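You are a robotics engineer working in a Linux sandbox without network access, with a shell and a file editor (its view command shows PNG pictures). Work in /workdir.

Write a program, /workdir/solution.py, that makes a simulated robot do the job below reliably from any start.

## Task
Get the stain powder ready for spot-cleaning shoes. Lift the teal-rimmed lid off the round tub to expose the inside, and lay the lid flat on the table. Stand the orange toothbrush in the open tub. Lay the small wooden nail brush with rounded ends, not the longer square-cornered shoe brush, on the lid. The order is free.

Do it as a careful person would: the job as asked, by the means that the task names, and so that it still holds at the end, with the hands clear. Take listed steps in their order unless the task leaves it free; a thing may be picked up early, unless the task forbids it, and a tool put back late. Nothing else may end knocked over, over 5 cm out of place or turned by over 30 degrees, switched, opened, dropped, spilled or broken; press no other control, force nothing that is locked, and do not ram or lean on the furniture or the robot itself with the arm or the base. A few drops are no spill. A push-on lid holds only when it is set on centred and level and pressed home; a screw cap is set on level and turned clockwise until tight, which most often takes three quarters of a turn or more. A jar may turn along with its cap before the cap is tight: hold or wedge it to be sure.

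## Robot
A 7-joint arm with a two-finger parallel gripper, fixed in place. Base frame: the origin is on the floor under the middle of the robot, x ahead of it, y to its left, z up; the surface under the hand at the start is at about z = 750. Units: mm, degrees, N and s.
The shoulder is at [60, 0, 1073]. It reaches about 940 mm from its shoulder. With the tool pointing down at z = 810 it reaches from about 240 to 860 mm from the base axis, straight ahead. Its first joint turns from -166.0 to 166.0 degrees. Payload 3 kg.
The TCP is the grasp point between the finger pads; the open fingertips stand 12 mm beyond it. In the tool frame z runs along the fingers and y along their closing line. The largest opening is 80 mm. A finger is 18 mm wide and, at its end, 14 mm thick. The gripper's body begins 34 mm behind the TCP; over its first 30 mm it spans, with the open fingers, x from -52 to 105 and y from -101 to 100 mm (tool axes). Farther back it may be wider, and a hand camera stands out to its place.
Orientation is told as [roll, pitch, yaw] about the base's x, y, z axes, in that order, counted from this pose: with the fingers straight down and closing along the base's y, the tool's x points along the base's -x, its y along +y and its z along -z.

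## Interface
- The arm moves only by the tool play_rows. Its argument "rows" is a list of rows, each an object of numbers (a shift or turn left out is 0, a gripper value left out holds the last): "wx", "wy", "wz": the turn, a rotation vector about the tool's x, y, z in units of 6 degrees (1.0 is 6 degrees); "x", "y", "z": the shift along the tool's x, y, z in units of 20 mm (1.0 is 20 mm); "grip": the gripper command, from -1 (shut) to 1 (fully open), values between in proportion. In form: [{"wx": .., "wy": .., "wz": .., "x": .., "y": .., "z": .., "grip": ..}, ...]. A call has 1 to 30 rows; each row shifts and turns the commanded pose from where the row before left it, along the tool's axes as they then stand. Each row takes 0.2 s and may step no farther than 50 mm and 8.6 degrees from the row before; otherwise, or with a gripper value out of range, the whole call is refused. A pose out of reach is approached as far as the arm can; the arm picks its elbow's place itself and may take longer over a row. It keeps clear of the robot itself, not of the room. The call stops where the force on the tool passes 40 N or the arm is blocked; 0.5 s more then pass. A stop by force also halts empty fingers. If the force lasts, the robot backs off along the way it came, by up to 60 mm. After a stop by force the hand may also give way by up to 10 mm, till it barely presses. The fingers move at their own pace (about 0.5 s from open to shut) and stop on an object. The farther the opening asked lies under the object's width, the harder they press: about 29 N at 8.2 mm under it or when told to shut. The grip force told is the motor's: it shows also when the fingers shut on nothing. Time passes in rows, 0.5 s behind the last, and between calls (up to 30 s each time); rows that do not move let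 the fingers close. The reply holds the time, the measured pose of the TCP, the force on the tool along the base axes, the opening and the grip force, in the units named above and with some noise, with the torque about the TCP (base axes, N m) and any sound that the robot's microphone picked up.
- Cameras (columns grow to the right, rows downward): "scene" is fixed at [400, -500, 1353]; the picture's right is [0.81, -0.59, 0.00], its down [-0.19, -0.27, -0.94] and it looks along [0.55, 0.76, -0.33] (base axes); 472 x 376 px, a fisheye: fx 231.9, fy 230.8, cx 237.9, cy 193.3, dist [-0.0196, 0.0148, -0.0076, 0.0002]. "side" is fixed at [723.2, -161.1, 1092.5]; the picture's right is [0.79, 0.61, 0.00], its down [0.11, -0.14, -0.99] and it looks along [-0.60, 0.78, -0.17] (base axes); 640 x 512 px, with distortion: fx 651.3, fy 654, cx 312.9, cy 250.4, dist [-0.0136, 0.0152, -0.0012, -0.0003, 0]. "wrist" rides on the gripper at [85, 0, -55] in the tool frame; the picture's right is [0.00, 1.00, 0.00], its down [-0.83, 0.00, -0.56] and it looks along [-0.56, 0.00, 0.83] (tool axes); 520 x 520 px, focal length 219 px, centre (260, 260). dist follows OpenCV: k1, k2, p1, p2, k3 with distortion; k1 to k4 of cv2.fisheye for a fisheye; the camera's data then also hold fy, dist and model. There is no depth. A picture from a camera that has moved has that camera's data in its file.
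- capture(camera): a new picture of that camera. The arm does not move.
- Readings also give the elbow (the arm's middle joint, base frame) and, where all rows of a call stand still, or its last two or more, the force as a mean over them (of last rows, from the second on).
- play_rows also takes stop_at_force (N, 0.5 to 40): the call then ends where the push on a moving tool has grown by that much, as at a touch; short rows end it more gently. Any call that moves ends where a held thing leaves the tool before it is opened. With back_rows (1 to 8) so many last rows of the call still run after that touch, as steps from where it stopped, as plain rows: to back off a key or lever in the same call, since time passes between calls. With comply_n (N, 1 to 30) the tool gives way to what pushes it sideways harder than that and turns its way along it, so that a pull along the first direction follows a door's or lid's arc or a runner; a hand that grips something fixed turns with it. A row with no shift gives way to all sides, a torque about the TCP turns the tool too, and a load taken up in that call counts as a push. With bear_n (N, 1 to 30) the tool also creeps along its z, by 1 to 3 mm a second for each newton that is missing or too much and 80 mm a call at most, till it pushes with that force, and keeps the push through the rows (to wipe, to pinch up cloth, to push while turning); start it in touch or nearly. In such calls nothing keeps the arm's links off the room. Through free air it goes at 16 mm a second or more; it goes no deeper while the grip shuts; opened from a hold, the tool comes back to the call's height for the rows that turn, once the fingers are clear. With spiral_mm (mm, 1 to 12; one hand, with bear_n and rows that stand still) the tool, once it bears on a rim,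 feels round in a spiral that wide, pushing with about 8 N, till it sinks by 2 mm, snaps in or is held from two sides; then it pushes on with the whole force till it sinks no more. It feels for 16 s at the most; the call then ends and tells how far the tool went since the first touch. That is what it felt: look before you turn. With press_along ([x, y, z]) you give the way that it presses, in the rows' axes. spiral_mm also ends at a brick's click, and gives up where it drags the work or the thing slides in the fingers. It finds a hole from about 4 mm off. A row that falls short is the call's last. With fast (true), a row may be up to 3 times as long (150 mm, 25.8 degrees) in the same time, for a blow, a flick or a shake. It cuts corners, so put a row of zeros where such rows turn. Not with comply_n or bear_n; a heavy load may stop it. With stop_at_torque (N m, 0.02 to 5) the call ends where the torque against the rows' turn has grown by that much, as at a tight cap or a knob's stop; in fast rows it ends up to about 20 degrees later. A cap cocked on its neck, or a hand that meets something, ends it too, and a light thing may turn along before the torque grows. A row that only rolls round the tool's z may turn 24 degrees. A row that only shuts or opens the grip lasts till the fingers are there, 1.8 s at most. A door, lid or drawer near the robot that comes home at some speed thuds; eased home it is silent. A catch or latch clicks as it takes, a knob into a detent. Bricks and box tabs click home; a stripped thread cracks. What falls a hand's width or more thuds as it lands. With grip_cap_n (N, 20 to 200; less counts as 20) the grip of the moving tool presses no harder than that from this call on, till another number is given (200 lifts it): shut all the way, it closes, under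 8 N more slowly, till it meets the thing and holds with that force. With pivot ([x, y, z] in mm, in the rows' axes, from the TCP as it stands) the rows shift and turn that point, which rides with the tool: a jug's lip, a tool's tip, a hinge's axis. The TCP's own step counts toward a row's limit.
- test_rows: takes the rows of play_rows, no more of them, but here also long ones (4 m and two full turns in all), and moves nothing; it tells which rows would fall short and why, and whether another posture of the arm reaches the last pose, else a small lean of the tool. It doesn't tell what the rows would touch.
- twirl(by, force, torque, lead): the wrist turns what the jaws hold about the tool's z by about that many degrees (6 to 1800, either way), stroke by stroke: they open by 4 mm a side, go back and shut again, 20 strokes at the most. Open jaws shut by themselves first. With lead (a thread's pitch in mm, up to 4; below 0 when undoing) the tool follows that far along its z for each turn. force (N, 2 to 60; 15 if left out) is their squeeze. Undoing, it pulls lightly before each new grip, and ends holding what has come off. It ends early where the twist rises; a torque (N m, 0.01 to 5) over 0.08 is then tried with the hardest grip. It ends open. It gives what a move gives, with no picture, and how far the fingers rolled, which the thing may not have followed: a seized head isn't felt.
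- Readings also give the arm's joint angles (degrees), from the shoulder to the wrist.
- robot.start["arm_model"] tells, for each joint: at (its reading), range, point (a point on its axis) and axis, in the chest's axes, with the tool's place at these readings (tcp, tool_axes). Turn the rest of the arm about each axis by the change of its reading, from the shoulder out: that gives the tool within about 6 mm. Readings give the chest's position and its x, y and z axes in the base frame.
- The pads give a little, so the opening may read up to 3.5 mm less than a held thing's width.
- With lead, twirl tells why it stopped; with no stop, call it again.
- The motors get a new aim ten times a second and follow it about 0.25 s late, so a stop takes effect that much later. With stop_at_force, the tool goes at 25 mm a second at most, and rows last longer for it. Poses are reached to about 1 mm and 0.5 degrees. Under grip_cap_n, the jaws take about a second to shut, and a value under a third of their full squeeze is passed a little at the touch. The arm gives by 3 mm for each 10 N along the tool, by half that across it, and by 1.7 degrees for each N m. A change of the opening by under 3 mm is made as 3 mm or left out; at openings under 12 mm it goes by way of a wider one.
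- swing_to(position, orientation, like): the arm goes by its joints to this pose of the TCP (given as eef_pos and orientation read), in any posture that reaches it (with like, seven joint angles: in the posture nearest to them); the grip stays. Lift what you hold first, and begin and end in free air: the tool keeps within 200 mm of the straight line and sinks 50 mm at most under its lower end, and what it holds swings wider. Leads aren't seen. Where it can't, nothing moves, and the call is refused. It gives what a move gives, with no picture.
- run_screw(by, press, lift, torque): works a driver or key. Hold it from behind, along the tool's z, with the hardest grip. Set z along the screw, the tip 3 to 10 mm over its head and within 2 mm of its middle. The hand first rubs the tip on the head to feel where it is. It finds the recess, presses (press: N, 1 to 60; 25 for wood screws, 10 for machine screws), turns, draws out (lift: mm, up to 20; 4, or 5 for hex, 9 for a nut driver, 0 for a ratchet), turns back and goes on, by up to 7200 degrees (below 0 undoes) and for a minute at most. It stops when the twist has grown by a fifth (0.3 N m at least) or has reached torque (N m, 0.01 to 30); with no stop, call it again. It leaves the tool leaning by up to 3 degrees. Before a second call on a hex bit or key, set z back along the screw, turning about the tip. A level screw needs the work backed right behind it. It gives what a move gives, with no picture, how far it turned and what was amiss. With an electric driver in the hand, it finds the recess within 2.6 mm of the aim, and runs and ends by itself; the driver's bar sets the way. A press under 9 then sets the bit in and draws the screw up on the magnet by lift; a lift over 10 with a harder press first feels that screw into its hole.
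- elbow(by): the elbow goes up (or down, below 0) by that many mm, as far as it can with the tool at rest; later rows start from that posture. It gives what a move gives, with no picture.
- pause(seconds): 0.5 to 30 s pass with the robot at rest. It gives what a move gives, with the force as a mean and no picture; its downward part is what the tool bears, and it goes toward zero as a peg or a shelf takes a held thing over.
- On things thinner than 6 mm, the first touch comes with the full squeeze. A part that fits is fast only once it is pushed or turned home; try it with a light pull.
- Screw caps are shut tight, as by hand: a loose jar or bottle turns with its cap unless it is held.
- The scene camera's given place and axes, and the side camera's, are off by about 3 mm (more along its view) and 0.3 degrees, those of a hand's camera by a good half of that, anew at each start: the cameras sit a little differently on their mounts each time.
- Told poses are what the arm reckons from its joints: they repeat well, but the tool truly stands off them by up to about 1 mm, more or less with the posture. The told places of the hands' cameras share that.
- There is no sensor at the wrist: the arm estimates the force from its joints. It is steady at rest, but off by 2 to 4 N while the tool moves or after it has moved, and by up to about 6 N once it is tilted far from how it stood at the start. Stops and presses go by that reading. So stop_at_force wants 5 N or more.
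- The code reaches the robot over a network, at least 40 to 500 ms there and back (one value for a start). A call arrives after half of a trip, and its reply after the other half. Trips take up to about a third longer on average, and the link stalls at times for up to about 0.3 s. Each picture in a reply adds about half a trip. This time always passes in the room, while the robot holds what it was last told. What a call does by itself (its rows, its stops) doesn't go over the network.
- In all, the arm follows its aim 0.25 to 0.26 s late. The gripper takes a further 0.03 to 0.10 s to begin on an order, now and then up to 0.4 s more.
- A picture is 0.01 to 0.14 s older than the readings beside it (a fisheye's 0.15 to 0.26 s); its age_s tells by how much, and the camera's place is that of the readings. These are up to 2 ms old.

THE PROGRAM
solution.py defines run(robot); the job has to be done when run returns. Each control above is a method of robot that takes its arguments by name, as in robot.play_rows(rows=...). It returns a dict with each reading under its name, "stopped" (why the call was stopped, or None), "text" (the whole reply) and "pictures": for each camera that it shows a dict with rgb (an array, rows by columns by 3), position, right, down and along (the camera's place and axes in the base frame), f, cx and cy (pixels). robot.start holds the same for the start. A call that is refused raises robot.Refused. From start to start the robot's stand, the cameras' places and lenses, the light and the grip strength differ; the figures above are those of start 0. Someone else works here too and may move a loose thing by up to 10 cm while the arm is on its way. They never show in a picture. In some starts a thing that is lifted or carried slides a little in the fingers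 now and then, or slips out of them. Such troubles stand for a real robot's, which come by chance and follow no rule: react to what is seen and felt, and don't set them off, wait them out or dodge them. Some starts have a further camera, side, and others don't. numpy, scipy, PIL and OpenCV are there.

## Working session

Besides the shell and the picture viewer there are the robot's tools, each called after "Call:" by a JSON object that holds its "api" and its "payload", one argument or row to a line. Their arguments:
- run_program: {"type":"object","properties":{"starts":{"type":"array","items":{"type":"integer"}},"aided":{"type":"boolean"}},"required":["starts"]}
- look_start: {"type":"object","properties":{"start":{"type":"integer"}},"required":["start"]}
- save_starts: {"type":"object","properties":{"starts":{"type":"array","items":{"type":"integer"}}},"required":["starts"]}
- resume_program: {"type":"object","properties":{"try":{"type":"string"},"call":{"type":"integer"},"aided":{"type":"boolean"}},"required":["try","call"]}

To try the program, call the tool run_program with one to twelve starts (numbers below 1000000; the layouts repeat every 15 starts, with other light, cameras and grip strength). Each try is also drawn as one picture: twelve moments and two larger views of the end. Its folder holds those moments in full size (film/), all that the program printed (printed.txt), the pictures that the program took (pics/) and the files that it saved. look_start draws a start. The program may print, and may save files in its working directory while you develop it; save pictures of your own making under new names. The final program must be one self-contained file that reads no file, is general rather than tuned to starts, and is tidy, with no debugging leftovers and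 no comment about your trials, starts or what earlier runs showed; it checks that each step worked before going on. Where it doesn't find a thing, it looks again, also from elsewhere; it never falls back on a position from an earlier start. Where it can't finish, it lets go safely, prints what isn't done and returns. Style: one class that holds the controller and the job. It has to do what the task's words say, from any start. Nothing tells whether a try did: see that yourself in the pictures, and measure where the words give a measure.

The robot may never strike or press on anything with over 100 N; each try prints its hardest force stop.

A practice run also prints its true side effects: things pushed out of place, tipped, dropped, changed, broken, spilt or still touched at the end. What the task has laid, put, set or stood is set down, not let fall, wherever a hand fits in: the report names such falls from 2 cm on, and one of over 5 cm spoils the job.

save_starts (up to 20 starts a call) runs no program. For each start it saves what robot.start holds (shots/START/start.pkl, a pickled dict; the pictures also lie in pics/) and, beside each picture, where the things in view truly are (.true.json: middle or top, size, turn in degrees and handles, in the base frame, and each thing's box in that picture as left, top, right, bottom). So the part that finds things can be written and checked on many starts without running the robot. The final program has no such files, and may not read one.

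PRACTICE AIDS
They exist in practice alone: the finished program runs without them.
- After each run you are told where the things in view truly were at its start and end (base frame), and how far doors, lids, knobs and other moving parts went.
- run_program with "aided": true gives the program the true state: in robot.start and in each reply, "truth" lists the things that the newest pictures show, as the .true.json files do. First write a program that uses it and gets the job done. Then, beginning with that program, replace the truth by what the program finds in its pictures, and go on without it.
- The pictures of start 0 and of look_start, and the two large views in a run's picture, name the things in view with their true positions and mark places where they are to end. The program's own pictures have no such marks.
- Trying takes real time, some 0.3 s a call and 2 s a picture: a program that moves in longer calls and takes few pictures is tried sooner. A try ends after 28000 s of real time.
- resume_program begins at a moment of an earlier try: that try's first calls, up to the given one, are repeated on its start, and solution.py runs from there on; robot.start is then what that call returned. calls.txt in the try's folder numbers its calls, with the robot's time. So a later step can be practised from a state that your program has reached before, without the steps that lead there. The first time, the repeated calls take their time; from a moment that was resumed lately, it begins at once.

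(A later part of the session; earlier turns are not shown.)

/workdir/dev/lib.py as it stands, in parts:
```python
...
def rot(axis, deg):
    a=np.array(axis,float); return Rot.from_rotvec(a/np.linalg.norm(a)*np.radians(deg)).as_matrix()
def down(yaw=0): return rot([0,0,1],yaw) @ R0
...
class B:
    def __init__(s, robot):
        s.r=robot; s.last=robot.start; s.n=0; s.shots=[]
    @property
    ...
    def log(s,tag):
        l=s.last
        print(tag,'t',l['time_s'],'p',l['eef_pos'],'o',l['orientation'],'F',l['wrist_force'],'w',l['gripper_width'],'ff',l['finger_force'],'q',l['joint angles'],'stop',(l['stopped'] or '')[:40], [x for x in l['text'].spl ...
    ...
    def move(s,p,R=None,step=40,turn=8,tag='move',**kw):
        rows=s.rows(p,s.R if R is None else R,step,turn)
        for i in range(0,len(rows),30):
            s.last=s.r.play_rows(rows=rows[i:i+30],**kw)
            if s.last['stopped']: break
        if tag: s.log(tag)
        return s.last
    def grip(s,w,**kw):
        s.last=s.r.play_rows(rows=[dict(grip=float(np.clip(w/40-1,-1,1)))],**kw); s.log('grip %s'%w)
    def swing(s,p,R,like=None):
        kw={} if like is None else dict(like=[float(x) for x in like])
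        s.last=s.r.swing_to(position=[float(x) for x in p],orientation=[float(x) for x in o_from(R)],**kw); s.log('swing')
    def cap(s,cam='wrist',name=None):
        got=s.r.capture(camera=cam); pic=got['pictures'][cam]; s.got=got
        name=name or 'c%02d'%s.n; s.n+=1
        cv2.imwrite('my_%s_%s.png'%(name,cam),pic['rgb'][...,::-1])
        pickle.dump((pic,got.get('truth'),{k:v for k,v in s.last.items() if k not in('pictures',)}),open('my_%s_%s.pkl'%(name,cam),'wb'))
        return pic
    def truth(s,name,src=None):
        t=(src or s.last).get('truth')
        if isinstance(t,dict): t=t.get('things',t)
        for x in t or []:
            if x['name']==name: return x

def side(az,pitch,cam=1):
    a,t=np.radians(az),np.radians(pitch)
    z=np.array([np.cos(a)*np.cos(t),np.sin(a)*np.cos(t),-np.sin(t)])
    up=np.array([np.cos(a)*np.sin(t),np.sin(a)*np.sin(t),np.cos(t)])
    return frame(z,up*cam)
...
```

View /tmp/z.png

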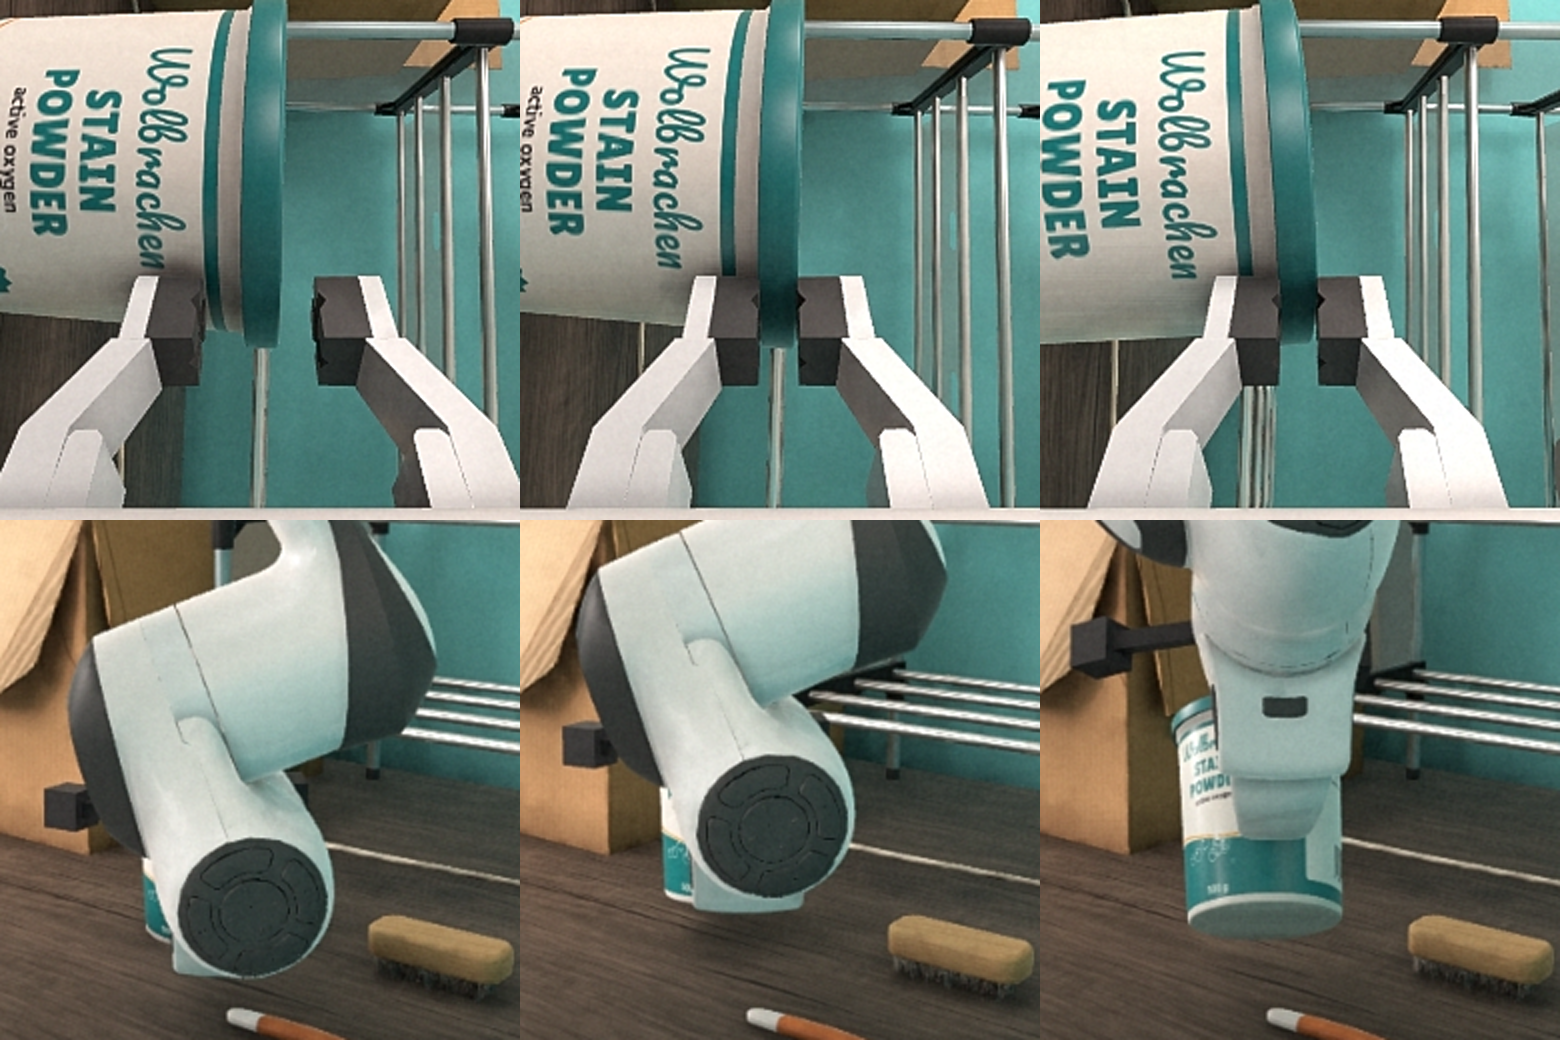

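```bash
cd /workdir && cat >> dev/lib.py <<'EOF'
def _st(s,tag=''):
    l=s.last; a=s.truth('lid'); t=s.truth('stain powder tub')
    snd=[x for x in l['text'].split('\n') if 'sound' in x.lower() or 'heard' in x.lower() or 'micro' in x.lower()]
    print('%-10s'%tag,l['time_s'],l['eef_pos'],l['orientation'],'F',l['wrist_force'],'T',l['wrist_torque'],'w',l['gripper_width'],
      'lid',a and [int(x) for x in a['centre']],a and a['tilt'],'tub',t and [int(x) for x in t['centre']],t and t['tilt'],(l['stopped'] or '')[:30],snd or '')
B.st=_st
EOF
cat > dev/e3.py <<'EOF'
def run(robot):
    b=B(robot); b.st('start')
    az=130; u=np.array([np.cos(np.radians(az)),np.sin(np.radians(az)),0])
    R=b.R; tip=b.p+R[:,2]*10
    def go(dz,pitch,du=0,roll=0,tag=''):
        Q=side(az,pitch)@rot([0,0,1],roll); b.move(tip+[0,0,dz]+u*du-Q[:,2]*10,Q,step=2,turn=1.5,tag=None); b.st('%s %s %s %s'%(dz,pitch,du,roll))
    go(-3,3)
    for pit in (6,10,14,18,22): go(-3,pit)
    b.cap()
    go(0,3)
    for pit in (0,-3,-6,-8): go(-2,pit)
    b.cap()
    go(0,3)
    for r in (5,10,15): go(-2,3,0,r)
    b.cap()
    go(0,3)
EOF
cat dev/lib.py dev/e3.py > solution.py
```

```text
(no output)
```

Call:
{"api": "resume_program", "payload": {
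  "try": "runs/004_start0",
  "call": 16,
  "aided": true
}}

```text
start 0: the program ran to its end; ended at 41 s after 19 calls; force stops 2, the hardest at 42 N; side effects: none; picture: runs/005_start0/film.png
truly, at the start (base frame, mm): stain powder tub middle [180.0, 570.0, 813.0], turned 0.0 degrees; toothbrush middle [380.0, 450.0, 758.0], turned 0.0 degrees; nail brush middle [360.0, 580.0, 767.0], turned 0.0 degrees; lid middle [180.0, 570.0, 874.0], turned 0.0 degrees
truly, at the end (base frame, mm): stain powder tub middle [171.0, 578.0, 813.0], turned -10.0 degrees; toothbrush middle [380.0, 450.0, 758.0], turned 0.0 degrees; nail brush middle [360.0, 580.0, 767.0], turned 0.0 degrees; lid middle [171.0, 578.0, 874.0], turned -8.0 degrees; scrubber handle middle [471.0, 661.0, 803.0], turned to 14.9 degrees (shut 0.0, open 80.0); charging lead plug middle [19.0, 745.0, 753.0], turned -105.0 degrees; white scrubber middle [505.0, 728.0, 778.0], turned 63.0 degrees; scrubber pad middle [501.0, 721.0, 759.0]; right box flap middle [4.0, 844.0, 955.0], turned to 0.1 degrees (shut -255.0, open 0.0); front box flap middle [-185.0, 630.0, 954.0], turned to 0.1 degrees (shut -245.0, open 0.0); cream charging lead middle [552.0, 795.0, 850.0]
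truly, parts that move: scrubber handle turns from 0 (shut) to 80 (open) degrees: 14.9 at the start, 14.9 to 14.9 on the way, 14.9 at the end; right box flap turns from -255 (shut) to 0 (open) degrees: 0.1 at the start, 0.1 to 0.1 on the way, 0.1 at the end; front box flap turns from -245 (shut) to 0 (open) degrees: 0.1 at the start, 0.1 to 0.1 on the way, 0.1 at the end
 3 0 0   15.7 [221.2, 521.4, 874.8] [87.2, -0.1, 40.1] F [-0.3, -6.3, 11.9] T [0.45, -0.02, -0.32] w 8.5 lid [180, 570, 874] 0 tub [180, 570, 813] 0  
-3 6 0 0   17.0 [221.4, 521.4, 875.2] [84.6, -0.2, 40.2] F [1.4, -6.7, 19.3] T [0.56, 0.23, -0.15] w 8.5 lid [180, 570, 874] 0 tub [180, 570, 813] 0  
-3 10 0 0  18.4 [221.5, 521.6, 876.0] [80.2, 0.1, 39.7] F [2.2, -7.4, 26.8] T [0.52, 0.26, -0.12] w 8.9 lid [180, 570, 874] 0 tub [180, 570, 813] 0  
-3 14 0 0  19.7 [221.8, 521.7, 876.9] [76.2, -0.2, 40.0] F [0.9, -9.6, 31.8] T [0.53, 0.31, -0.12] w 9.2 lid [180, 570, 874] 0 tub [180, 570, 813] 0  
-3 18 0 0  21.2 [222.7, 522.1, 877.7] [72.8, 0.1, 40.3] F [1.5, -4.1, 5.7] T [0.26, -0.01, -0.18] w 9.2 lid [181, 571, 874] 0 tub [181, 571, 813] 0 stopped in row 3: the force on 
-3 22 0 0  22.6 [222.0, 522.3, 878.7] [68.2, 0.0, 39.7] F [4.4, -4.4, 11.8] T [0.34, 0.41, -0.13] w 9.2 lid [180, 571, 874] 0 tub [180, 571, 813] 0  
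0 3 0 0    26.1 [220.9, 522.5, 875.0] [86.9, -0.1, 40.0] F [5.1, 0.5, 10.4] T [0.39, 0.08, 0.01] w 8.5 lid [178, 571, 874] 0 tub [178, 571, 813] 0  
-2 0 0 0   27.3 [221.0, 522.1, 874.1] [90.4, -0.3, 39.8] F [2.6, -0.7, 17.1] T [0.33, -0.03, -0.16] w 8.5 lid [179, 571, 874] 0 tub [179, 571, 813] 0  
-2 -3 0 0  28.4 [221.2, 521.9, 873.5] [93.0, 0.1, 40.4] F [3.0, -2.0, 21.1] T [0.52, -0.23, -0.33] w 8.5 lid [179, 570, 875] 1 tub [179, 571, 813] 0  
-2 -6 0 0  29.6 [221.5, 520.7, 873.0] [95.8, -0.2, 39.9] F [2.7, -3.2, 25.6] T [0.33, -0.12, -0.29] w 8.5 lid [180, 569, 875] 1 tub [179, 570, 813] 1  
-2 -8 0 0  30.7 [221.8, 520.6, 872.5] [98.1, -0.2, 39.9] F [4.3, -5.9, 30.6] T [0.16, -0.1, -0.3] w 8.5 lid [180, 569, 875] 1 tub [179, 570, 813] 1  
0 3 0 0    33.1 [220.9, 521.7, 874.7] [87.8, 0.0, 39.9] F [4.7, -0.8, 28.5] T [0.58, 0.37, -0.2] w 8.5 lid [178, 571, 874] 0 tub [178, 571, 813] 0  
-2 3 0 5   34.6 [220.8, 521.5, 874.7] [86.9, 4.0, 39.8] F [3.1, -3.6, 32.4] T [0.93, -0.11, -0.39] w 8.9 lid [178, 571, 874] 0 tub [178, 571, 813] 0  
-2 3 0 10  36.1 [222.0, 521.8, 877.2] [87.3, 7.3, 39.9] F [2.8, -3.1, 8.7] T [0.63, -0.14, -0.07] w 8.5 lid [183, 575, 877] 5 tub [179, 574, 816] 5 stopped in row 4: the force on 
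-2 3 0 15  37.9 [220.9, 521.7, 876.7] [87.4, 15.0, 39.8] F [-1.1, -7.9, 19.8] T [0.72, -0.33, -0.26] w 8.9 lid [185, 578, 878] 6 tub [179, 578, 816] 6  
0 3 0 0    41.1 [219.3, 521.1, 867.7] [86.2, 1.3, 39.7] F [1.3, -1.1, 2.2] T [0.19, -0.11, -0.18] w 0.0 lid [171, 578, 874] 0 tub [171, 578, 813] 0 stopped in row 11: the held th
```

```bash
cd /workdir && python3 - <<'EOF'
s=open('dev/lib.py').read()
s=s.replace("s.r=robot; s.last=robot.start; s.n=0; s.shots=[]","s.r=robot; s.last=robot.start; s.n=0; s.shots=[]; s.sync()\n    def sync(s): s.cp=s.p; s.cR=s.R")
s=s.replace("""        rows=s.rows(p,s.R if R is None else R,step,turn)
""","""        R=s.cR if R is None else R
        rows=s.rows(p,R,step,turn,s.cp,s.cR); s.cp=np.array(p,float); s.cR=R
""")
s=s.replace("if s.last['stopped']: break","if s.last['stopped']: s.sync(); break")
s=s.replace("**kw); s.log('swing')","**kw); s.log('swing'); s.sync()")
s=s.replace("a and a['tilt'],'tub'","a and (a['tilt'],a['yaw']),'tub'").replace("t and t['tilt'],(l","t and (t['tilt'],t['yaw']),(l")
open('dev/lib.py','w').write(s)
EOF
cat > dev/e3.py <<'EOF'
def run(robot):
    b=B(robot); b.st('start')
    az=130; u=np.array([np.cos(np.radians(az)),np.sin(np.radians(az)),0])
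    b.cp=np.array([180,570,874.])-u*63; b.cR=side(az,3)
    tip=b.cp+b.cR[:,2]*10
    def go(dz,pitch,du=0,roll=0,tag=''):
        Q=side(az,pitch)@rot([0,0,1],roll); b.move(tip+[0,0,dz]+u*du-Q[:,2]*10,Q,step=2,turn=1.5,tag=None); b.st('%s %s %s %s'%(dz,pitch,du,roll))
    for pit in (0,-3,-6,-9): go(-2,pit)
    b.cap()
    go(2,-9); go(5,-9); go(8,-9); b.cap(); go(14,-9); b.cap(); go(14,0); b.cap()
    go(0,3)
EOF
cat dev/lib.py dev/e3.py > solution.py
```

```text
(no output)
```

Call:
{"api": "resume_program", "payload": {
  "try": "runs/004_start0",
  "call": 16,
  "aided": true
}}

```text
start 0: the program ran to its end; ended at 30 s after 14 calls; force stops 0; side effects: none; picture: runs/006_start0/film.png
truly, at the start (base frame, mm): stain powder tub middle [180.0, 570.0, 813.0], turned 0.0 degrees; toothbrush middle [380.0, 450.0, 758.0], turned 0.0 degrees; nail brush middle [360.0, 580.0, 767.0], turned 0.0 degrees; lid middle [180.0, 570.0, 874.0], turned 0.0 degrees
truly, at the end (base frame, mm): stain powder tub middle [173.0, 573.0, 813.0], turned 6.0 degrees; toothbrush middle [380.0, 450.0, 758.0], turned 0.0 degrees; nail brush middle [360.0, 580.0, 767.0], turned 0.0 degrees; lid middle [173.0, 573.0, 874.0], turned 6.0 degrees; scrubber handle middle [471.0, 661.0, 803.0], turned to 14.9 degrees (shut 0.0, open 80.0); charging lead plug middle [19.0, 745.0, 753.0], turned -105.0 degrees; white scrubber middle [505.0, 728.0, 778.0], turned 63.0 degrees; scrubber pad middle [501.0, 721.0, 759.0]; right box flap middle [4.0, 844.0, 955.0], turned to 0.1 degrees (shut -255.0, open 0.0); front box flap middle [-185.0, 630.0, 954.0], turned to 0.1 degrees (shut -245.0, open 0.0); cream charging lead middle [552.0, 795.0, 850.0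]
truly, parts that move: scrubber handle turns from 0 (shut) to 80 (open) degrees: 14.9 at the start, 14.9 to 14.9 on the way, 14.9 at the end; right box flap turns from -255 (shut) to 0 (open) degrees: 0.1 at the start, 0.1 to 0.1 on the way, 0.1 at the end; front box flap turns from -245 (shut) to 0 (open) degrees: 0.1 at the start, 0.1 to 0.1 on the way, 0.1 at the end
start      14.7 [221.2, 521.3, 874.8] [87.3, -0.3, 40.0] F [0.6, -3.2, 3.6] T [0.29, -0.12, -0.31] w 8.5 lid [180, 570, 874] (0, 0.0) tub [180, 570, 813] (0, 0.0)  
-2 0 0 0   15.9 [221.2, 521.4, 874.0] [90.2, -0.2, 39.9] F [1.4, -1.1, 8.1] T [0.24, 0.0, -0.22] w 8.5 lid [180, 570, 874] (0, 0.0) tub [180, 570, 813] (0, 0.0)  
-2 -3 0 0  17.2 [221.3, 521.4, 873.5] [92.9, -0.1, 39.7] F [3.7, -5.1, 10.0] T [0.13, -0.11, -0.25] w 8.5 lid [180, 570, 874] (0, 0.0) tub [180, 570, 813] (0, 0.0)  
-2 -6 0 0  18.4 [221.3, 521.8, 873.1] [95.8, -0.4, 40.0] F [2.4, -4.3, 9.3] T [-0.03, -0.26, -0.41] w 8.5 lid [179, 570, 874] (0, 1.0) tub [179, 570, 813] (0, 1.0)  
-2 -9 0 0  19.5 [221.7, 521.4, 872.4] [98.6, -0.3, 39.9] F [3.7, -3.4, 7.5] T [-0.03, -0.32, -0.19] w 8.5 lid [179, 569, 875] (1, 2.0) tub [179, 570, 813] (0, 2.0)  
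2 -9 0 0   21.6 [220.7, 522.0, 873.1] [98.4, -0.1, 40.0] F [1.7, -2.6, -0.6] T [0.16, -0.33, -0.08] w 8.5 lid [177, 570, 875] (0, 3.0) tub [178, 570, 813] (0, 3.0)  
5 -9 0 0   22.9 [221.3, 521.4, 878.1] [99.0, -0.2, 39.9] F [3.0, -3.5, 0.5] T [0.34, -0.1, -0.28] w 0.0 lid [175, 571, 876] (2, 6.0) tub [177, 569, 814] (2, 6.0) stopped in row 2: the held thi 
8 -9 0 0   23.6 [221.0, 521.3, 878.9] [98.9, -0.2, 40.0] F [1.8, -3.3, -0.4] T [0.36, -0.09, -0.35] w 0.0 lid [174, 571, 876] (3, 6.0) tub [176, 570, 814] (3, 6.0) stopped in row 1: the held thi 
14 -9 0 0  26.0 [220.4, 521.3, 884.6] [99.0, -0.2, 40.0] F [2.3, -1.1, -0.1] T [0.27, -0.13, 0.06] w 0.0 lid [174, 573, 874] (0, 6.0) tub [174, 573, 813] (0, 6.0)  
14 0 0 0   28.1 [220.3, 521.9, 887.0] [90.2, 0.1, 40.1] F [1.0, -2.2, 0.2] T [0.48, -0.17, -0.36] w 0.0 lid [173, 573, 874] (0, 6.0) tub [173, 573, 813] (0, 6.0)  
0 3 0 0    30.4 [220.6, 522.1, 873.4] [87.0, -0.1, 40.0] F [1.0, -2.1, -0.3] T [0.45, -0.02, -0.04] w 0.0 lid [173, 573, 874] (0, 6.0) tub [173, 573, 813] (0, 6.0)
```

```bash
cd /workdir && cat > dev/e3.py <<'EOF'
def run(robot):
    b=B(robot); b.st('start')
    az=130; u=np.array([np.cos(np.radians(az)),np.sin(np.radians(az)),0])
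    L=np.array([180,570,874.])
    b.cp=L-u*63; b.cR=side(az,3)
    def go(dz,a):
        Q=side(az+a,3); v=rot([0,0,1],a)@u
        b.move(L-v*63+[0,0,dz],Q,step=3,turn=1.5,tag=None); b.st('%s %s'%(dz,a))
    for a in (0,4,8,12,18,12,6,0): go(-3.5,a)
    go(2,0)
    for dz in (6,12,25,50):
        d=b.cR.T@[0,0,dz/20]
        b.last=robot.play_rows(rows=[dict(x=d[0],y=d[1],z=d[2])],fast=True); b.cp=b.cp+[0,0,dz]; b.st('jerk %d'%dz); b.cap()
        go(2,0)
EOF
cat dev/lib.py dev/e3.py > solution.py
```

```text
(no output)
```

Call:
{"api": "resume_program", "payload": {
  "try": "runs/004_start0",
  "call": 16,
  "aided": true
}}

```text
start 0: the program ran to its end; ended at 41 s after 21 calls; force stops 1, the hardest at 46 N; side effects: powder tub is still touched; picture: runs/007_start0/film.png
truly, at the start (base frame, mm): stain powder tub middle [180.0, 570.0, 813.0], turned 0.0 degrees; toothbrush middle [380.0, 450.0, 758.0], turned 0.0 degrees; nail brush middle [360.0, 580.0, 767.0], turned 0.0 degrees; lid middle [180.0, 570.0, 874.0], turned 0.0 degrees
truly, at the end (base frame, mm): stain powder tub middle [210.0, 535.0, 813.0], turned 14.0 degrees; toothbrush middle [380.0, 450.0, 758.0], turned 0.0 degrees; nail brush middle [360.0, 580.0, 767.0], turned 0.0 degrees; lid middle [62.0, 645.0, 755.0], turned 77.0 degrees; scrubber handle middle [471.0, 661.0, 803.0], turned to 14.9 degrees (shut 0.0, open 80.0); charging lead plug middle [19.0, 745.0, 753.0], turned -105.0 degrees; white scrubber middle [505.0, 728.0, 778.0], turned 63.0 degrees; scrubber pad middle [501.0, 721.0, 759.0]; right box flap middle [4.0, 844.0, 955.0], turned to 0.1 degrees (shut -255.0, open 0.0); front box flap middle [-185.0, 630.0, 954.0], turned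 to 0.1 degrees (shut -245.0, open 0.0); cream charging lead middle [552.0, 795.0, 850.0]
truly, parts that move: scrubber handle turns from 0 (shut) to 80 (open) degrees: 14.9 at the start, 14.9 to 14.9 on the way, 14.9 at the end; right box flap turns from -255 (shut) to 0 (open) degrees: 0.1 at the start, 0.1 to 0.1 on the way, 0.1 at the end; front box flap turns from -245 (shut) to 0 (open) degrees: 0.1 at the start, 0.1 to 0.1 on the way, 0.1 at the end
2, -6.2, 12.1] T [0.15, 0.08, -0.09] w 8.5 lid [179, 570, 874] (0, 8.0) tub [179, 570, 813] (0, 8.0)  
-3.5 12    19.5 [229.6, 531.2, 874.7] [87.3, -0.2, 51.9] F [0.8, -6.1, 11.4] T [0.22, 0.15, -0.22] w 8.5 lid [179, 570, 874] (0, 12.0) tub [179, 570, 813] (0, 12.0)  
-3.5 18    21.1 [233.2, 537.0, 874.9] [87.2, -0.1, 57.9] F [1.5, -4.8, 10.4] T [0.25, 0.15, -0.21] w 8.5 lid [179, 571, 874] (0, 18.0) tub [179, 571, 813] (0, 18.0)  
-3.5 12    22.8 [230.8, 532.2, 874.7] [87.5, -0.3, 51.9] F [5.2, -2.2, 11.1] T [0.44, 0.54, -0.38] w 8.5 lid [181, 571, 874] (0, 12.0) tub [181, 571, 813] (0, 13.0)  
-3.5 6     24.2 [226.8, 526.9, 874.7] [87.5, -0.4, 46.1] F [2.9, -2.6, 10.3] T [0.48, 0.36, -0.45] w 8.5 lid [180, 570, 874] (0, 7.0) tub [180, 570, 813] (0, 7.0)  
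-3.5 0     25.6 [222.5, 522.5, 874.6] [87.6, -0.4, 40.1] F [4.0, -0.8, 11.1] T [0.42, 0.18, -0.06] w 8.5 lid [181, 570, 874] (0, 2.0) tub [181, 570, 813] (0, 2.0)  
2 0        26.7 [221.3, 522.3, 875.7] [87.0, -0.4, 39.9] F [2.1, -2.6, -2.1] T [0.52, 0.11, -0.34] w 8.5 lid [179, 570, 875] (0, 1.0) tub [180, 570, 813] (0, 2.0)  
jerk 6     27.5 [220.5, 522.2, 881.0] [86.8, -0.3, 40.0] F [1.9, -0.7, -2.6] T [0.25, -0.12, -0.16] w 8.5 lid [179, 570, 877] (4, 1.0) tub [182, 567, 815] (4, 2.0)  
2 0        28.8 [221.9, 522.4, 876.4] [87.3, -0.3, 40.0] F [1.8, -3.0, 3.2] T [0.37, 0.03, -0.27] w 8.5 lid [180, 570, 875] (1, 1.0) tub [181, 570, 813] (1, 2.0)  
jerk 12    29.7 [220.6, 522.0, 887.3] [86.5, -0.3, 40.0] F [1.2, -1.4, -3.6] T [0.2, -0.18, -0.22] w 8.5 lid [179, 570, 879] (8, 2.0) tub [185, 564, 818] (8, 3.0)  
2 0        31.4 [221.5, 522.1, 876.7] [87.3, -0.4, 39.9] F [0.9, -4.3, 1.1] T [0.61, 0.09, -0.23] w 8.5 lid [180, 570, 875] (1, 1.0) tub [181, 569, 813] (1, 2.0)  
jerk 25    33.0 [220.2, 522.2, 901.5] [87.0, -0.1, 40.0] F [0.2, -1.9, -6.1] T [0.23, -0.02, -0.51] w 8.5 lid [178, 570, 892] (10, 2.0) tub [185, 562, 831] (10, 3.0)  
2 0        35.6 [220.7, 522.4, 877.8] [87.7, -0.1, 40.0] F [2.0, -1.5, 2.6] T [0.16, -0.04, -0.05] w 8.5 lid [178, 570, 876] (2, 2.0) tub [180, 569, 814] (2, 3.0)  
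jerk 50    36.9 [220.6, 521.6, 928.2] [87.2, -0.1, 39.6] F [0.6, -0.1, 0.2] T [0.32, -0.02, -0.27] w 0.0 lid [62, 645, 755] (180, 77.0) tub [211, 533, 813] (0, 14.0) stopped in row 1: the held thi ['heard: pop']
2 0        41.1 [221.6, 523.2, 897.1] [85.5, 0.3, 39.5] F [2.1, -0.9, 3.8] T [0.21, -0.18, -0.17] w 0.0 lid [62, 645, 755] (180, 77.0) tub [210, 535, 813] (0, 14.0) stopped in row 17: the force o
```

```bash
cd /workdir && cat > dev/e3.py <<'EOF'
def run(robot):
    b=B(robot); b.st('start')
    az=130; u=np.array([np.cos(np.radians(az)),np.sin(np.radians(az)),0])
    L=np.array([180,570,874.])
    b.cp=L-u*63; b.cR=side(az,3)
    def go(dz,pit,roll=0,step=4):
        Q=side(az,pit)@rot([0,0,1],roll)
        b.move(L-u*53+[0,0,dz]-Q[:,2]*10,Q,step=step,turn=1.5,tag=None); b.st('%s %s %s'%(dz,pit,roll))
        return 'pop' in b.last['text'] or b.last['gripper_width']<3
    go(20,3,step=2); b.cap(); go(130,3,step=6)
    for r in (15,30,45,0):
        if go(130,3,r): return
    for pit in (-5,-10,-15,-20,-25,-30,-35):
        if go(130,pit): return
    b.cap()
EOF
cat dev/lib.py dev/e3.py > solution.py
```

```text
(no output)
```

Call:
{"api": "resume_program", "payload": {
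  "try": "runs/004_start0",
  "call": 16,
  "aided": true
}}

```text
start 0: the program ran to its end; ended at 30 s after 6 calls; force stops 0; side effects: none; picture: runs/008_start0/film.png
truly, at the start (base frame, mm): stain powder tub middle [180.0, 570.0, 813.0], turned 0.0 degrees; toothbrush middle [380.0, 450.0, 758.0], turned 0.0 degrees; nail brush middle [360.0, 580.0, 767.0], turned 0.0 degrees; lid middle [180.0, 570.0, 874.0], turned 0.0 degrees
truly, at the end (base frame, mm): stain powder tub middle [228.0, 465.0, 827.0], turned -117.0 degrees; toothbrush middle [380.0, 450.0, 758.0], turned 0.0 degrees; nail brush middle [360.0, 580.0, 767.0], turned 0.0 degrees; lid middle [215.0, 445.0, 884.0], turned -117.0 degrees; scrubber handle middle [471.0, 661.0, 803.0], turned to 14.9 degrees (shut 0.0, open 80.0); right box flap middle [4.0, 844.0, 955.0], turned to 0.1 degrees (shut -255.0, open 0.0); charging lead plug middle [19.0, 745.0, 753.0], turned -105.0 degrees; white scrubber middle [505.0, 728.0, 778.0], turned 63.0 degrees; front box flap middle [-185.0, 630.0, 954.0], turned to 0.1 degrees (shut -245.0, open 0.0); scrubber pad middle [501.0, 721.0, 759.0]; shoe rack middle [381.0, 896.0, 1148.0], turned 0.0 degrees
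truly, parts that move: scrubber handle turns from 0 (shut) to 80 (open) degrees: 14.9 at the start, 14.9 to 14.9 on the way, 14.9 at the end; right box flap turns from -255 (shut) to 0 (open) degrees: 0.1 at the start, 0.1 to 0.1 on the way, 0.1 at the end; front box flap turns from -245 (shut) to 0 (open) degrees: 0.1 at the start, 0.1 to 0.1 on the way, 0.1 at the end
start      14.7 [221.2, 521.3, 874.8] [87.3, -0.3, 40.0] F [0.6, -3.2, 3.6] T [0.29, -0.12, -0.31] w 8.5 lid [180, 570, 874] (0, 0.0) tub [180, 570, 813] (0, 0.0)  
20 3 0     17.5 [220.8, 521.3, 894.9] [86.6, -0.2, 40.0] F [0.7, -2.0, -3.1] T [-0.01, -0.36, -0.37] w 8.5 lid [179, 570, 886] (9, 1.0) tub [186, 563, 825] (9, 1.0)  
130 3 0    22.2 [220.1, 521.0, 1005.7] [87.0, -0.2, 40.0] F [1.8, -0.9, -4.7] T [0.2, -0.2, -0.21] w 8.5 lid [179, 569, 996] (9, 1.0) tub [185, 562, 935] (9, 1.0)  
130 3 15   24.9 [219.8, 521.6, 1005.5] [86.9, 14.4, 39.2] F [-0.2, -2.5, -5.0] T [0.09, -0.38, -0.44] w 8.5 lid [177, 569, 996] (17, 0.0) tub [172, 551, 937] (17, 0.0)  
130 3 30   27.5 [220.9, 521.6, 1005.5] [86.5, 29.5, 38.3] F [1.7, -1.1, -4.3] T [0.24, -0.55, -0.15] w 8.5 lid [177, 568, 997] (31, -2.0) tub [160, 541, 944] (31, -2.0)  
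130 3 45   30.2 [219.9, 521.8, 1006.1] [86.1, 44.6, 37.1] F [0.8, -0.3, 0.0] T [0.39, -0.08, -0.03] w 0.0 lid [225, 450, 886] (19, -118.0) tub [233, 468, 828] (19, -118.0) stopped in row 11: the held th ['heard: thud']
```

```bash
cd /workdir && cat > dev/e3.py <<'EOF'
def run(robot):
    b=B(robot); b.st('start')
    az=130; u=np.array([np.cos(np.radians(az)),np.sin(np.radians(az)),0])
    L=np.array([180,570,874.])
    b.cp=L-u*63; b.cR=side(az,3)
    def go(dz,pit,roll=0,step=4):
        Q=side(az,pit)@rot([0,0,1],roll)
        b.move(L-u*53+[0,0,dz]-Q[:,2]*10,Q,step=step,turn=1.5,tag=None); b.st('%s %s %s'%(dz,pit,roll))
        return 'pop' in b.last['text'] or b.last['gripper_width']<3
    go(20,3,step=2); b.cap()
    for dz in (20,30,40,50,65,80,100,125,149):
        d=b.cR.T@[0,0,dz/20]
        b.last=robot.play_rows(rows=[dict(x=d[0],y=d[1],z=d[2])],fast=True); b.cp=b.cp+[0,0,dz]; b.st('jerk %d'%dz); b.cap()
        if 'pop' in b.last['text'] or b.last['gripper_width']<3: return
        if go(20,3,step=10): return
EOF
cat dev/lib.py dev/e3.py > solution.py
```

```text
(no output)
```

Call:
{"api": "resume_program", "payload": {
  "try": "runs/004_start0",
  "call": 16,
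  "aided": true
}}

```text
start 0: the program ran to its end; ended at 29 s after 16 calls; force stops 0; side effects: none; picture: runs/009_start0/film.png
truly, at the start (base frame, mm): stain powder tub middle [180.0, 570.0, 813.0], turned 0.0 degrees; toothbrush middle [380.0, 450.0, 758.0], turned 0.0 degrees; nail brush middle [360.0, 580.0, 767.0], turned 0.0 degrees; lid middle [180.0, 570.0, 874.0], turned 0.0 degrees
truly, at the end (base frame, mm): stain powder tub middle [214.0, 534.0, 813.0], turned 13.0 degrees; toothbrush middle [380.0, 450.0, 758.0], turned 0.0 degrees; nail brush middle [360.0, 580.0, 767.0], turned 0.0 degrees; lid middle [69.0, 684.0, 755.0], turned 23.0 degrees; scrubber handle middle [471.0, 661.0, 803.0], turned to 14.9 degrees (shut 0.0, open 80.0); charging lead plug middle [19.0, 745.0, 753.0], turned -105.0 degrees; right box flap middle [4.0, 844.0, 955.0], turned to 0.1 degrees (shut -255.0, open 0.0); white scrubber middle [505.0, 728.0, 778.0], turned 63.0 degrees; scrubber pad middle [501.0, 721.0, 759.0]; front box flap middle [-185.0, 630.0, 954.0], turned to 0.1 degrees (shut -245.0, open 0.0); cream charging lead middle [552.0, 795.0, 850.0]
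truly, parts that move: scrubber handle turns from 0 (shut) to 80 (open) degrees: 14.9 at the start, 14.9 to 14.9 on the way, 14.9 at the end; right box flap turns from -255 (shut) to 0 (open) degrees: 0.1 at the start, 0.1 to 0.1 on the way, 0.1 at the end; front box flap turns from -245 (shut) to 0 (open) degrees: 0.1 at the start, 0.1 to 0.1 on the way, 0.1 at the end
start      14.7 [221.2, 521.3, 874.8] [87.3, -0.3, 40.0] F [0.6, -3.2, 3.6] T [0.29, -0.12, -0.31] w 8.5 lid [180, 570, 874] (0, 0.0) tub [180, 570, 813] (0, 0.0)  
20 3 0     17.5 [220.8, 521.3, 894.9] [86.6, -0.2, 40.0] F [0.7, -2.0, -3.1] T [-0.01, -0.36, -0.37] w 8.5 lid [179, 570, 886] (9, 1.0) tub [186, 563, 825] (9, 1.0)  
jerk 20    18.8 [220.0, 521.9, 914.6] [87.1, -0.4, 39.9] F [0.3, -3.2, -5.1] T [0.2, -0.17, -0.59] w 8.5 lid [179, 570, 905] (9, 1.0) tub [185, 563, 844] (9, 1.0)  
20 3 0     20.1 [220.8, 521.8, 895.1] [87.1, -0.4, 39.9] F [0.4, -1.5, -3.6] T [0.14, -0.29, -0.17] w 8.5 lid [179, 570, 886] (9, 1.0) tub [186, 563, 825] (9, 1.0)  
jerk 30    21.1 [220.8, 521.3, 924.7] [87.1, -0.4, 39.8] F [0.5, -3.0, -4.3] T [-0.08, -0.43, -0.5] w 8.5 lid [179, 570, 915] (10, 1.0) tub [186, 562, 854] (10, 1.0)  
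20 3 0     22.6 [220.8, 521.8, 894.1] [86.9, -0.3, 39.8] F [2.6, -2.6, -4.5] T [0.08, -0.03, -0.26] w 8.5 lid [179, 570, 884] (10, 1.0) tub [186, 562, 824] (10, 1.0)  
jerk 40    23.4 [220.1, 521.7, 934.2] [86.9, -0.2, 39.9] F [0.4, -1.9, -6.2] T [0.3, -0.17, -0.57] w 8.5 lid [178, 570, 924] (10, 1.0) tub [186, 561, 863] (10, 2.0)  
20 3 0     25.1 [220.5, 521.2, 894.3] [87.0, -0.3, 39.9] F [0.8, -0.5, -4.5] T [-0.07, -0.32, 0.13] w 8.5 lid [179, 569, 884] (10, 1.0) tub [186, 561, 823] (10, 1.0)  
jerk 50    26.1 [220.2, 521.2, 944.6] [87.0, -0.3, 39.9] F [2.2, -0.8, -5.6] T [0.28, -0.16, -0.06] w 8.5 lid [179, 569, 934] (11, 1.0) tub [186, 561, 873] (10, 2.0)  
20 3 0     28.0 [220.2, 520.9, 894.5] [87.0, -0.2, 39.9] F [0.7, -1.9, -3.9] T [0.21, -0.37, -0.29] w 8.5 lid [179, 569, 884] (11, 1.0) tub [186, 560, 823] (11, 2.0)  
jerk 65    28.9 [220.5, 521.1, 960.4] [86.8, -0.1, 39.9] F [1.7, -1.0, 0.8] T [0.49, -0.11, -0.3] w 0.0 lid [69, 684, 757] (2, 23.0) tub [214, 534, 813] (1, 13.0) stopped in row 1: the held thi ['heard: pop']
```

```bash
cd /workdir && cat >> dev/lib.py <<'EOF'
def flat(az,pitch):
    return side(az,pitch)@rot([0,0,1],90)
EOF
cat > dev/e4.py <<'EOF'
def run(robot):
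    b=B(robot)
    L=np.array(b.truth('lid')['centre'])
    az=130; u=np.array([np.cos(np.radians(az)),np.sin(np.radians(az)),0])
    C=np.array([9,0,12.])
    def go(d,z,pit,step=3,turn=2,**kw):
        Q=flat(az,pit); b.move(np.r_[L[:2],z]-u*d-Q@C,Q,step=step,turn=turn,tag=None,**kw); b.st('%s %s %s'%(d,z,pit))
        return 'pop' in b.last['text']
    b.move(L-u*110+[0,0,200],down(az-90))
    b.move(L-u*110+[0,0,100],side(az,10))
    go(90,960,10,40,8); go(70,866,10,20); b.cap()
    go(38,866,10,5); go(32,866,10,1); b.cap(); b.cap('side')
    b.grip(0); b.st(); b.cap()
    for pit in (15,20,25,30,35,40,45,50,55):
        if go(32,866,pit): break
    b.cap(); b.cap('side')
EOF
cat dev/lib.py dev/e4.py > solution.py
```

```text
(no output)
```

Call:
{"api": "run_program", "payload": {
  "starts": [0],
  "aided": true
}}

```text
start 0: the program ran to its end; ended at 27 s after 22 calls; force stops 0; side effects: powder tub/cap is still touched; picture: runs/010_start0/film.png
truly, at the start (base frame, mm): stain powder tub middle [180.0, 570.0, 813.0], turned 0.0 degrees; toothbrush middle [380.0, 450.0, 758.0], turned 0.0 degrees; nail brush middle [360.0, 580.0, 767.0], turned 0.0 degrees; lid middle [180.0, 570.0, 874.0], turned 0.0 degrees
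truly, at the end (base frame, mm): stain powder tub middle [166.0, 585.0, 813.0], turned 6.0 degrees; toothbrush middle [380.0, 450.0, 758.0], turned 0.0 degrees; nail brush middle [360.0, 580.0, 767.0], turned 0.0 degrees; lid middle [166.0, 585.0, 874.0], turned 6.0 degrees; scrubber handle middle [471.0, 661.0, 803.0], turned to 14.9 degrees (shut 0.0, open 80.0); charging lead plug middle [19.0, 745.0, 753.0], turned -105.0 degrees; white scrubber middle [505.0, 728.0, 778.0], turned 63.0 degrees; scrubber pad middle [501.0, 721.0, 759.0]; right box flap middle [4.0, 844.0, 955.0], turned to 0.1 degrees (shut -255.0, open 0.0); front box flap middle [-185.0, 630.0, 954.0], turned to 0.1 degrees (shut -245.0, open 0.0); cream charging lead middle [552.0, 795.0, 850.0]
truly, parts that move: scrubber handle turns from 0 (shut) to 80 (open) degrees: 14.9 at the start, 14.9 to 14.9 on the way, 14.9 at the end; right box flap turns from -255 (shut) to 0 (open) degrees: 0.1 at the start, 0.1 to 0.1 on the way, 0.1 at the end; front box flap turns from -245 (shut) to 0 (open) degrees: 0.1 at the start, 0.1 to 0.1 on the way, 0.1 at the end
 93.8, 80.9, -57.6] stop  []
90 960 10  7.5 [246.6, 489.8, 953.3] [-2.1, 80.1, -52.2] F [0.6, -2.9, 1.6] T [0.42, 0.01, -0.28] w 79.9 lid [180, 570, 874] (0, 0.0) tub [180, 570, 813] (0, 0.0)  
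70 866 10  9.1 [233.5, 505.2, 859.0] [-0.5, 80.2, -50.6] F [1.9, -1.4, 1.5] T [0.39, -0.28, 0.03] w 79.9 lid [180, 570, 874] (0, 0.0) tub [180, 570, 813] (0, 0.0)  
38 866 10  11.4 [212.8, 529.5, 858.8] [-0.8, 80.0, -50.9] F [0.9, -2.4, -0.2] T [0.52, -0.28, -0.43] w 79.9 lid [180, 570, 874] (0, 0.0) tub [180, 570, 813] (0, 0.0)  
32 866 10  13.3 [209.7, 534.6, 859.0] [-0.8, 80.1, -51.0] F [3.0, -3.0, 0.6] T [0.46, -0.35, -0.18] w 79.9 lid [180, 570, 874] (0, 0.0) tub [180, 570, 813] (0, 0.0)  
grip 0 t 15.2 p [209.2, 534.9, 859.1] o [-1.0, 80.1, -50.8] F [-0.7, -1.9, 0.2] w 0.0 ff 23.2 q [68.5, 30.8, -12.6, 129.1, 104.9, 80.5, 22.1] stop  []
           15.2 [209.2, 534.9, 859.1] [-1.0, 80.1, -50.8] F [-0.7, -1.9, 0.2] T [0.42, -0.23, -0.34] w 0.0 lid [167, 585, 874] (0, 7.0) tub [167, 585, 813] (0, 7.0)  
32 866 15  16.9 [209.6, 534.5, 860.6] [0.2, 75.0, -49.7] F [1.5, -1.8, 0.3] T [0.38, -0.07, -0.16] w 0.0 lid [167, 585, 874] (0, 7.0) tub [167, 585, 813] (0, 7.0)  
32 866 20  18.1 [210.0, 533.9, 862.2] [0.0, 70.0, -50.0] F [0.4, -0.7, -0.2] T [0.23, 0.07, -0.13] w 0.0 lid [167, 585, 874] (0, 7.0) tub [167, 585, 813] (0, 7.0)  
32 866 25  19.4 [209.7, 534.1, 863.7] [-0.2, 65.0, -50.2] F [0.8, -2.8, 0.2] T [0.33, -0.03, -0.11] w 0.0 lid [167, 585, 874] (0, 7.0) tub [167, 585, 813] (0, 7.0)  
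32 866 30  20.6 [210.5, 533.3, 864.8] [0.0, 60.1, -50.0] F [0.9, -0.3, -0.5] T [0.39, 0.0, 0.05] w 0.0 lid [167, 585, 874] (0, 7.0) tub [167, 585, 813] (0, 7.0)  
32 866 35  21.9 [210.6, 533.4, 866.4] [-0.5, 55.1, -50.4] F [1.0, -1.7, 0.2] T [0.41, -0.04, -0.16] w 0.0 lid [167, 585, 874] (0, 7.0) tub [167, 585, 813] (0, 7.0)  
32 866 40  23.1 [210.5, 533.6, 867.3] [0.3, 50.1, -49.8] F [1.5, -1.5, -0.7] T [0.49, 0.13, -0.22] w 0.0 lid [167, 585, 874] (0, 7.0) tub [167, 585, 813] (0, 7.0)  
32 866 45  24.4 [210.2, 533.6, 868.7] [-0.2, 45.0, -50.1] F [-0.3, -3.4, -0.2] T [0.44, 0.01, -0.47] w 0.0 lid [167, 585, 874] (0, 7.0) tub [167, 585, 813] (0, 7.0)  
32 866 50  25.6 [210.2, 533.8, 870.4] [0.0, 40.1, -50.0] F [0.0, -0.8, 0.1] T [0.22, -0.08, -0.12] w 0.0 lid [167, 584, 874] (0, 7.0) tub [167, 584, 813] (0, 7.0)  
32 866 55  26.9 [210.1, 534.5, 871.2] [-0.1, 35.0, -50.1] F [1.0, -2.1, 0.9] T [0.16, -0.08, -0.12] w 0.0 lid [166, 585, 874] (0, 6.0) tub [166, 585, 813] (0, 6.0)
```

```bash
cd /workdir && cat > dev/e5.py <<'EOF'
def run(robot):
    b=B(robot)
    L=np.array(b.truth('lid')['centre'])
    az=130; u=np.array([np.cos(np.radians(az)),np.sin(np.radians(az)),0])
    R=side(az,3); C=np.array([0,-40,12.])
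    def go(d,z,step=3,**kw):
        b.move(np.r_[L[:2],z]-u*d-R@C,R,step=step,tag=None,**kw); b.st('%s %s'%(d,z))
    b.move(L-u*110+[0,0,200],down(az-90))
    b.move(L-u*110+[0,0,100],R)
    go(80,832,30); b.cap()
    for z0,dz in ((855,25),(845,35),(835,45),(830,55),(830,70)):
        L=np.array(b.truth('lid')['centre'])
        go(70,z0,20); go(52.5,z0,4); b.cap()
        d=R.T@[0,0,dz/20]
        b.last=robot.play_rows(rows=[dict(x=d[0],y=d[1],z=d[2])],fast=True); b.cp=b.cp+[0,0,dz]; b.st('flick %d'%dz); b.cap()
        pop='pop' in b.last['text']
        go(75,z0+dz,5); b.cap()
        if pop: break
EOF
cat dev/lib.py dev/e5.py > solution.py
```

```text
(no output)
```

Call:
{"api": "run_program", "payload": {
  "starts": [0],
  "aided": true
}}

```text
start 0: the program ran to its end; ended at 37 s after 39 calls; force stops 0; side effects: powder tub was pushed out of place; powder tub/cap is still touched; picture: runs/011_start0/film.png
truly, at the start (base frame, mm): stain powder tub middle [180.0, 570.0, 813.0], turned 0.0 degrees; toothbrush middle [380.0, 450.0, 758.0], turned 0.0 degrees; nail brush middle [360.0, 580.0, 767.0], turned 0.0 degrees; lid middle [180.0, 570.0, 874.0], turned 0.0 degrees
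truly, at the end (base frame, mm): stain powder tub middle [263.0, 468.0, 822.0], turned 7.0 degrees; toothbrush middle [380.0, 450.0, 758.0], turned 0.0 degrees; nail brush middle [360.0, 580.0, 767.0], turned 0.0 degrees; lid middle [252.0, 481.0, 881.0], turned 7.0 degrees; scrubber handle middle [471.0, 661.0, 803.0], turned to 14.9 degrees (shut 0.0, open 80.0); white scrubber middle [505.0, 728.0, 778.0], turned 63.0 degrees; scrubber pad middle [501.0, 721.0, 759.0]; wooden shoe brush middle [635.0, 665.0, 767.0], turned 58.0 degrees
truly, parts that move: scrubber handle turns from 0 (shut) to 80 (open) degrees: 14.9 at the start, 14.9 to 14.9 on the way, 14.9 at the end; right box flap turns from -255 (shut) to 0 (open) degrees: 0.1 at the start, 0.1 to 0.1 on the way, 0.1 at the end; front box flap turns from -245 (shut) to 0 (open) degrees: 0.1 at the start, 0.1 to 0.1 on the way, 0.1 at the end
, 813] (0, 0.0)  
52.5 845   15.1 [235.6, 504.6, 886.2] [86.8, 0.1, 40.0] F [1.6, -3.4, 1.1] T [0.37, -0.14, -0.27] w 79.9 lid [196, 550, 874] (0, 1.0) tub [196, 550, 813] (0, 1.0)  
flick 35   16.1 [234.6, 504.9, 920.1] [86.8, 0.2, 39.9] F [-0.8, -1.1, -2.2] T [0.23, -0.14, -0.6] w 79.9 lid [195, 552, 878] (6, 1.0) tub [199, 547, 817] (6, 1.0)  
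75 880     18.0 [249.5, 487.7, 920.6] [86.9, 0.2, 40.0] F [1.9, -0.6, -3.6] T [0.24, 0.16, -0.14] w 79.9 lid [210, 535, 878] (7, 1.0) tub [214, 530, 817] (7, 1.0)  
70 835     19.5 [261.7, 473.1, 876.4] [86.9, 0.1, 40.0] F [0.7, -3.6, 2.2] T [0.15, -0.07, -0.09] w 79.9 lid [214, 530, 874] (0, 2.0) tub [214, 530, 813] (0, 2.0)  
52.5 835   21.1 [250.2, 487.3, 876.1] [86.8, 0.1, 40.0] F [2.3, -4.2, 0.1] T [0.36, -0.18, -0.19] w 79.9 lid [211, 532, 874] (0, 2.0) tub [211, 532, 813] (0, 2.0)  
flick 45   22.2 [249.9, 486.7, 920.6] [86.7, 0.2, 39.9] F [1.2, -1.5, -2.3] T [0.43, 0.01, -0.21] w 79.9 lid [210, 534, 878] (7, 2.0) tub [214, 528, 817] (7, 2.0)  
75 880     24.1 [264.8, 469.6, 921.4] [86.9, 0.2, 40.0] F [-0.7, -1.5, -3.2] T [0.29, 0.1, -0.53] w 79.9 lid [225, 517, 879] (7, 2.0) tub [230, 511, 817] (7, 2.0)  
70 830     25.6 [276.5, 454.9, 871.3] [87.0, 0.1, 40.0] F [0.3, -1.1, 1.6] T [0.26, -0.15, -0.1] w 79.9 lid [229, 512, 874] (0, 3.0) tub [229, 512, 813] (0, 3.0)  
52.5 830   27.2 [265.6, 468.5, 871.2] [86.8, 0.1, 39.9] F [1.3, -3.2, 1.1] T [0.41, -0.37, -0.32] w 79.9 lid [227, 514, 874] (0, 3.0) tub [227, 514, 813] (0, 3.0)  
flick 55   28.3 [265.2, 468.4, 925.7] [86.6, 0.2, 39.9] F [1.1, -3.1, -0.9] T [0.27, -0.28, -0.44] w 79.9 lid [225, 515, 880] (11, 5.0) tub [232, 507, 819] (10, 5.0)  
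75 885     30.2 [280.2, 451.7, 926.3] [86.9, 0.1, 39.9] F [0.3, 0.3, -0.9] T [0.12, -0.09, -0.05] w 79.9 lid [239, 499, 880] (11, 6.0) tub [246, 490, 819] (11, 6.0)  
70 830     31.7 [290.7, 437.1, 871.9] [87.0, 0.1, 40.0] F [0.9, -4.2, -0.8] T [0.31, 0.13, -0.33] w 79.9 lid [243, 492, 874] (0, 6.0) tub [243, 492, 813] (0, 6.0)  
52.5 830   33.3 [279.7, 450.1, 871.5] [86.8, 0.1, 40.0] F [1.0, -2.6, 2.7] T [0.24, -0.1, -0.35] w 79.9 lid [241, 494, 874] (0, 6.0) tub [241, 494, 813] (0, 6.0)  
flick 70   34.4 [279.1, 450.3, 941.7] [86.7, 0.2, 39.9] F [1.9, -1.7, 0.5] T [0.22, -0.24, -0.18] w 79.9 lid [239, 497, 880] (25, 9.0) tub [256, 477, 824] (25, 9.0)  
75 900     36.3 [294.2, 433.4, 941.6] [86.8, 0.1, 40.0] F [1.1, -1.1, -0.9] T [0.16, 0.13, 0.05] w 79.9 lid [252, 481, 881] (16, 7.0) tub [263, 468, 822] (16, 7.0)
```

```bash
cd /workdir/runs && ls 006_start0/my*png 009_start0/my*png 005_start0/my*png | tr '\n' ' '; python3 -c "
import cv2,numpy as np
fs=['004_start0/my_c07_wrist.png','004_start0/my_c13_wrist.png','009_start0/my_c04_wrist.png','006_start0/my_c00_wrist.png','005_start0/my_c00_wrist.png','005_start0/my_c01_wrist.png']
w=[cv2.resize(cv2.imread(f)[165:385,210:305],None,fx=3.4,fy=3.4,interpolation=cv2.INTER_CUBIC) for f in fs]
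cv2.imwrite('/tmp/z.png',np.hstack(w))
"
```

```text
005_start0/my_c00_wrist.png 005_start0/my_c01_wrist.png 005_start0/my_c02_wrist.png 006_start0/my_c00_wrist.png 006_start0/my_c01_wrist.png 006_start0/my_c02_wrist.png 006_start0/my_c03_wrist.png 009_start0/my_c00_wrist.png 009_start0/my_c01_wrist.png 009_start0/my_c02_wrist.png 009_start0/my_c03_wrist.png 009_start0/my_c04_wrist.png 009_start0/my_c05_wrist.png 
```

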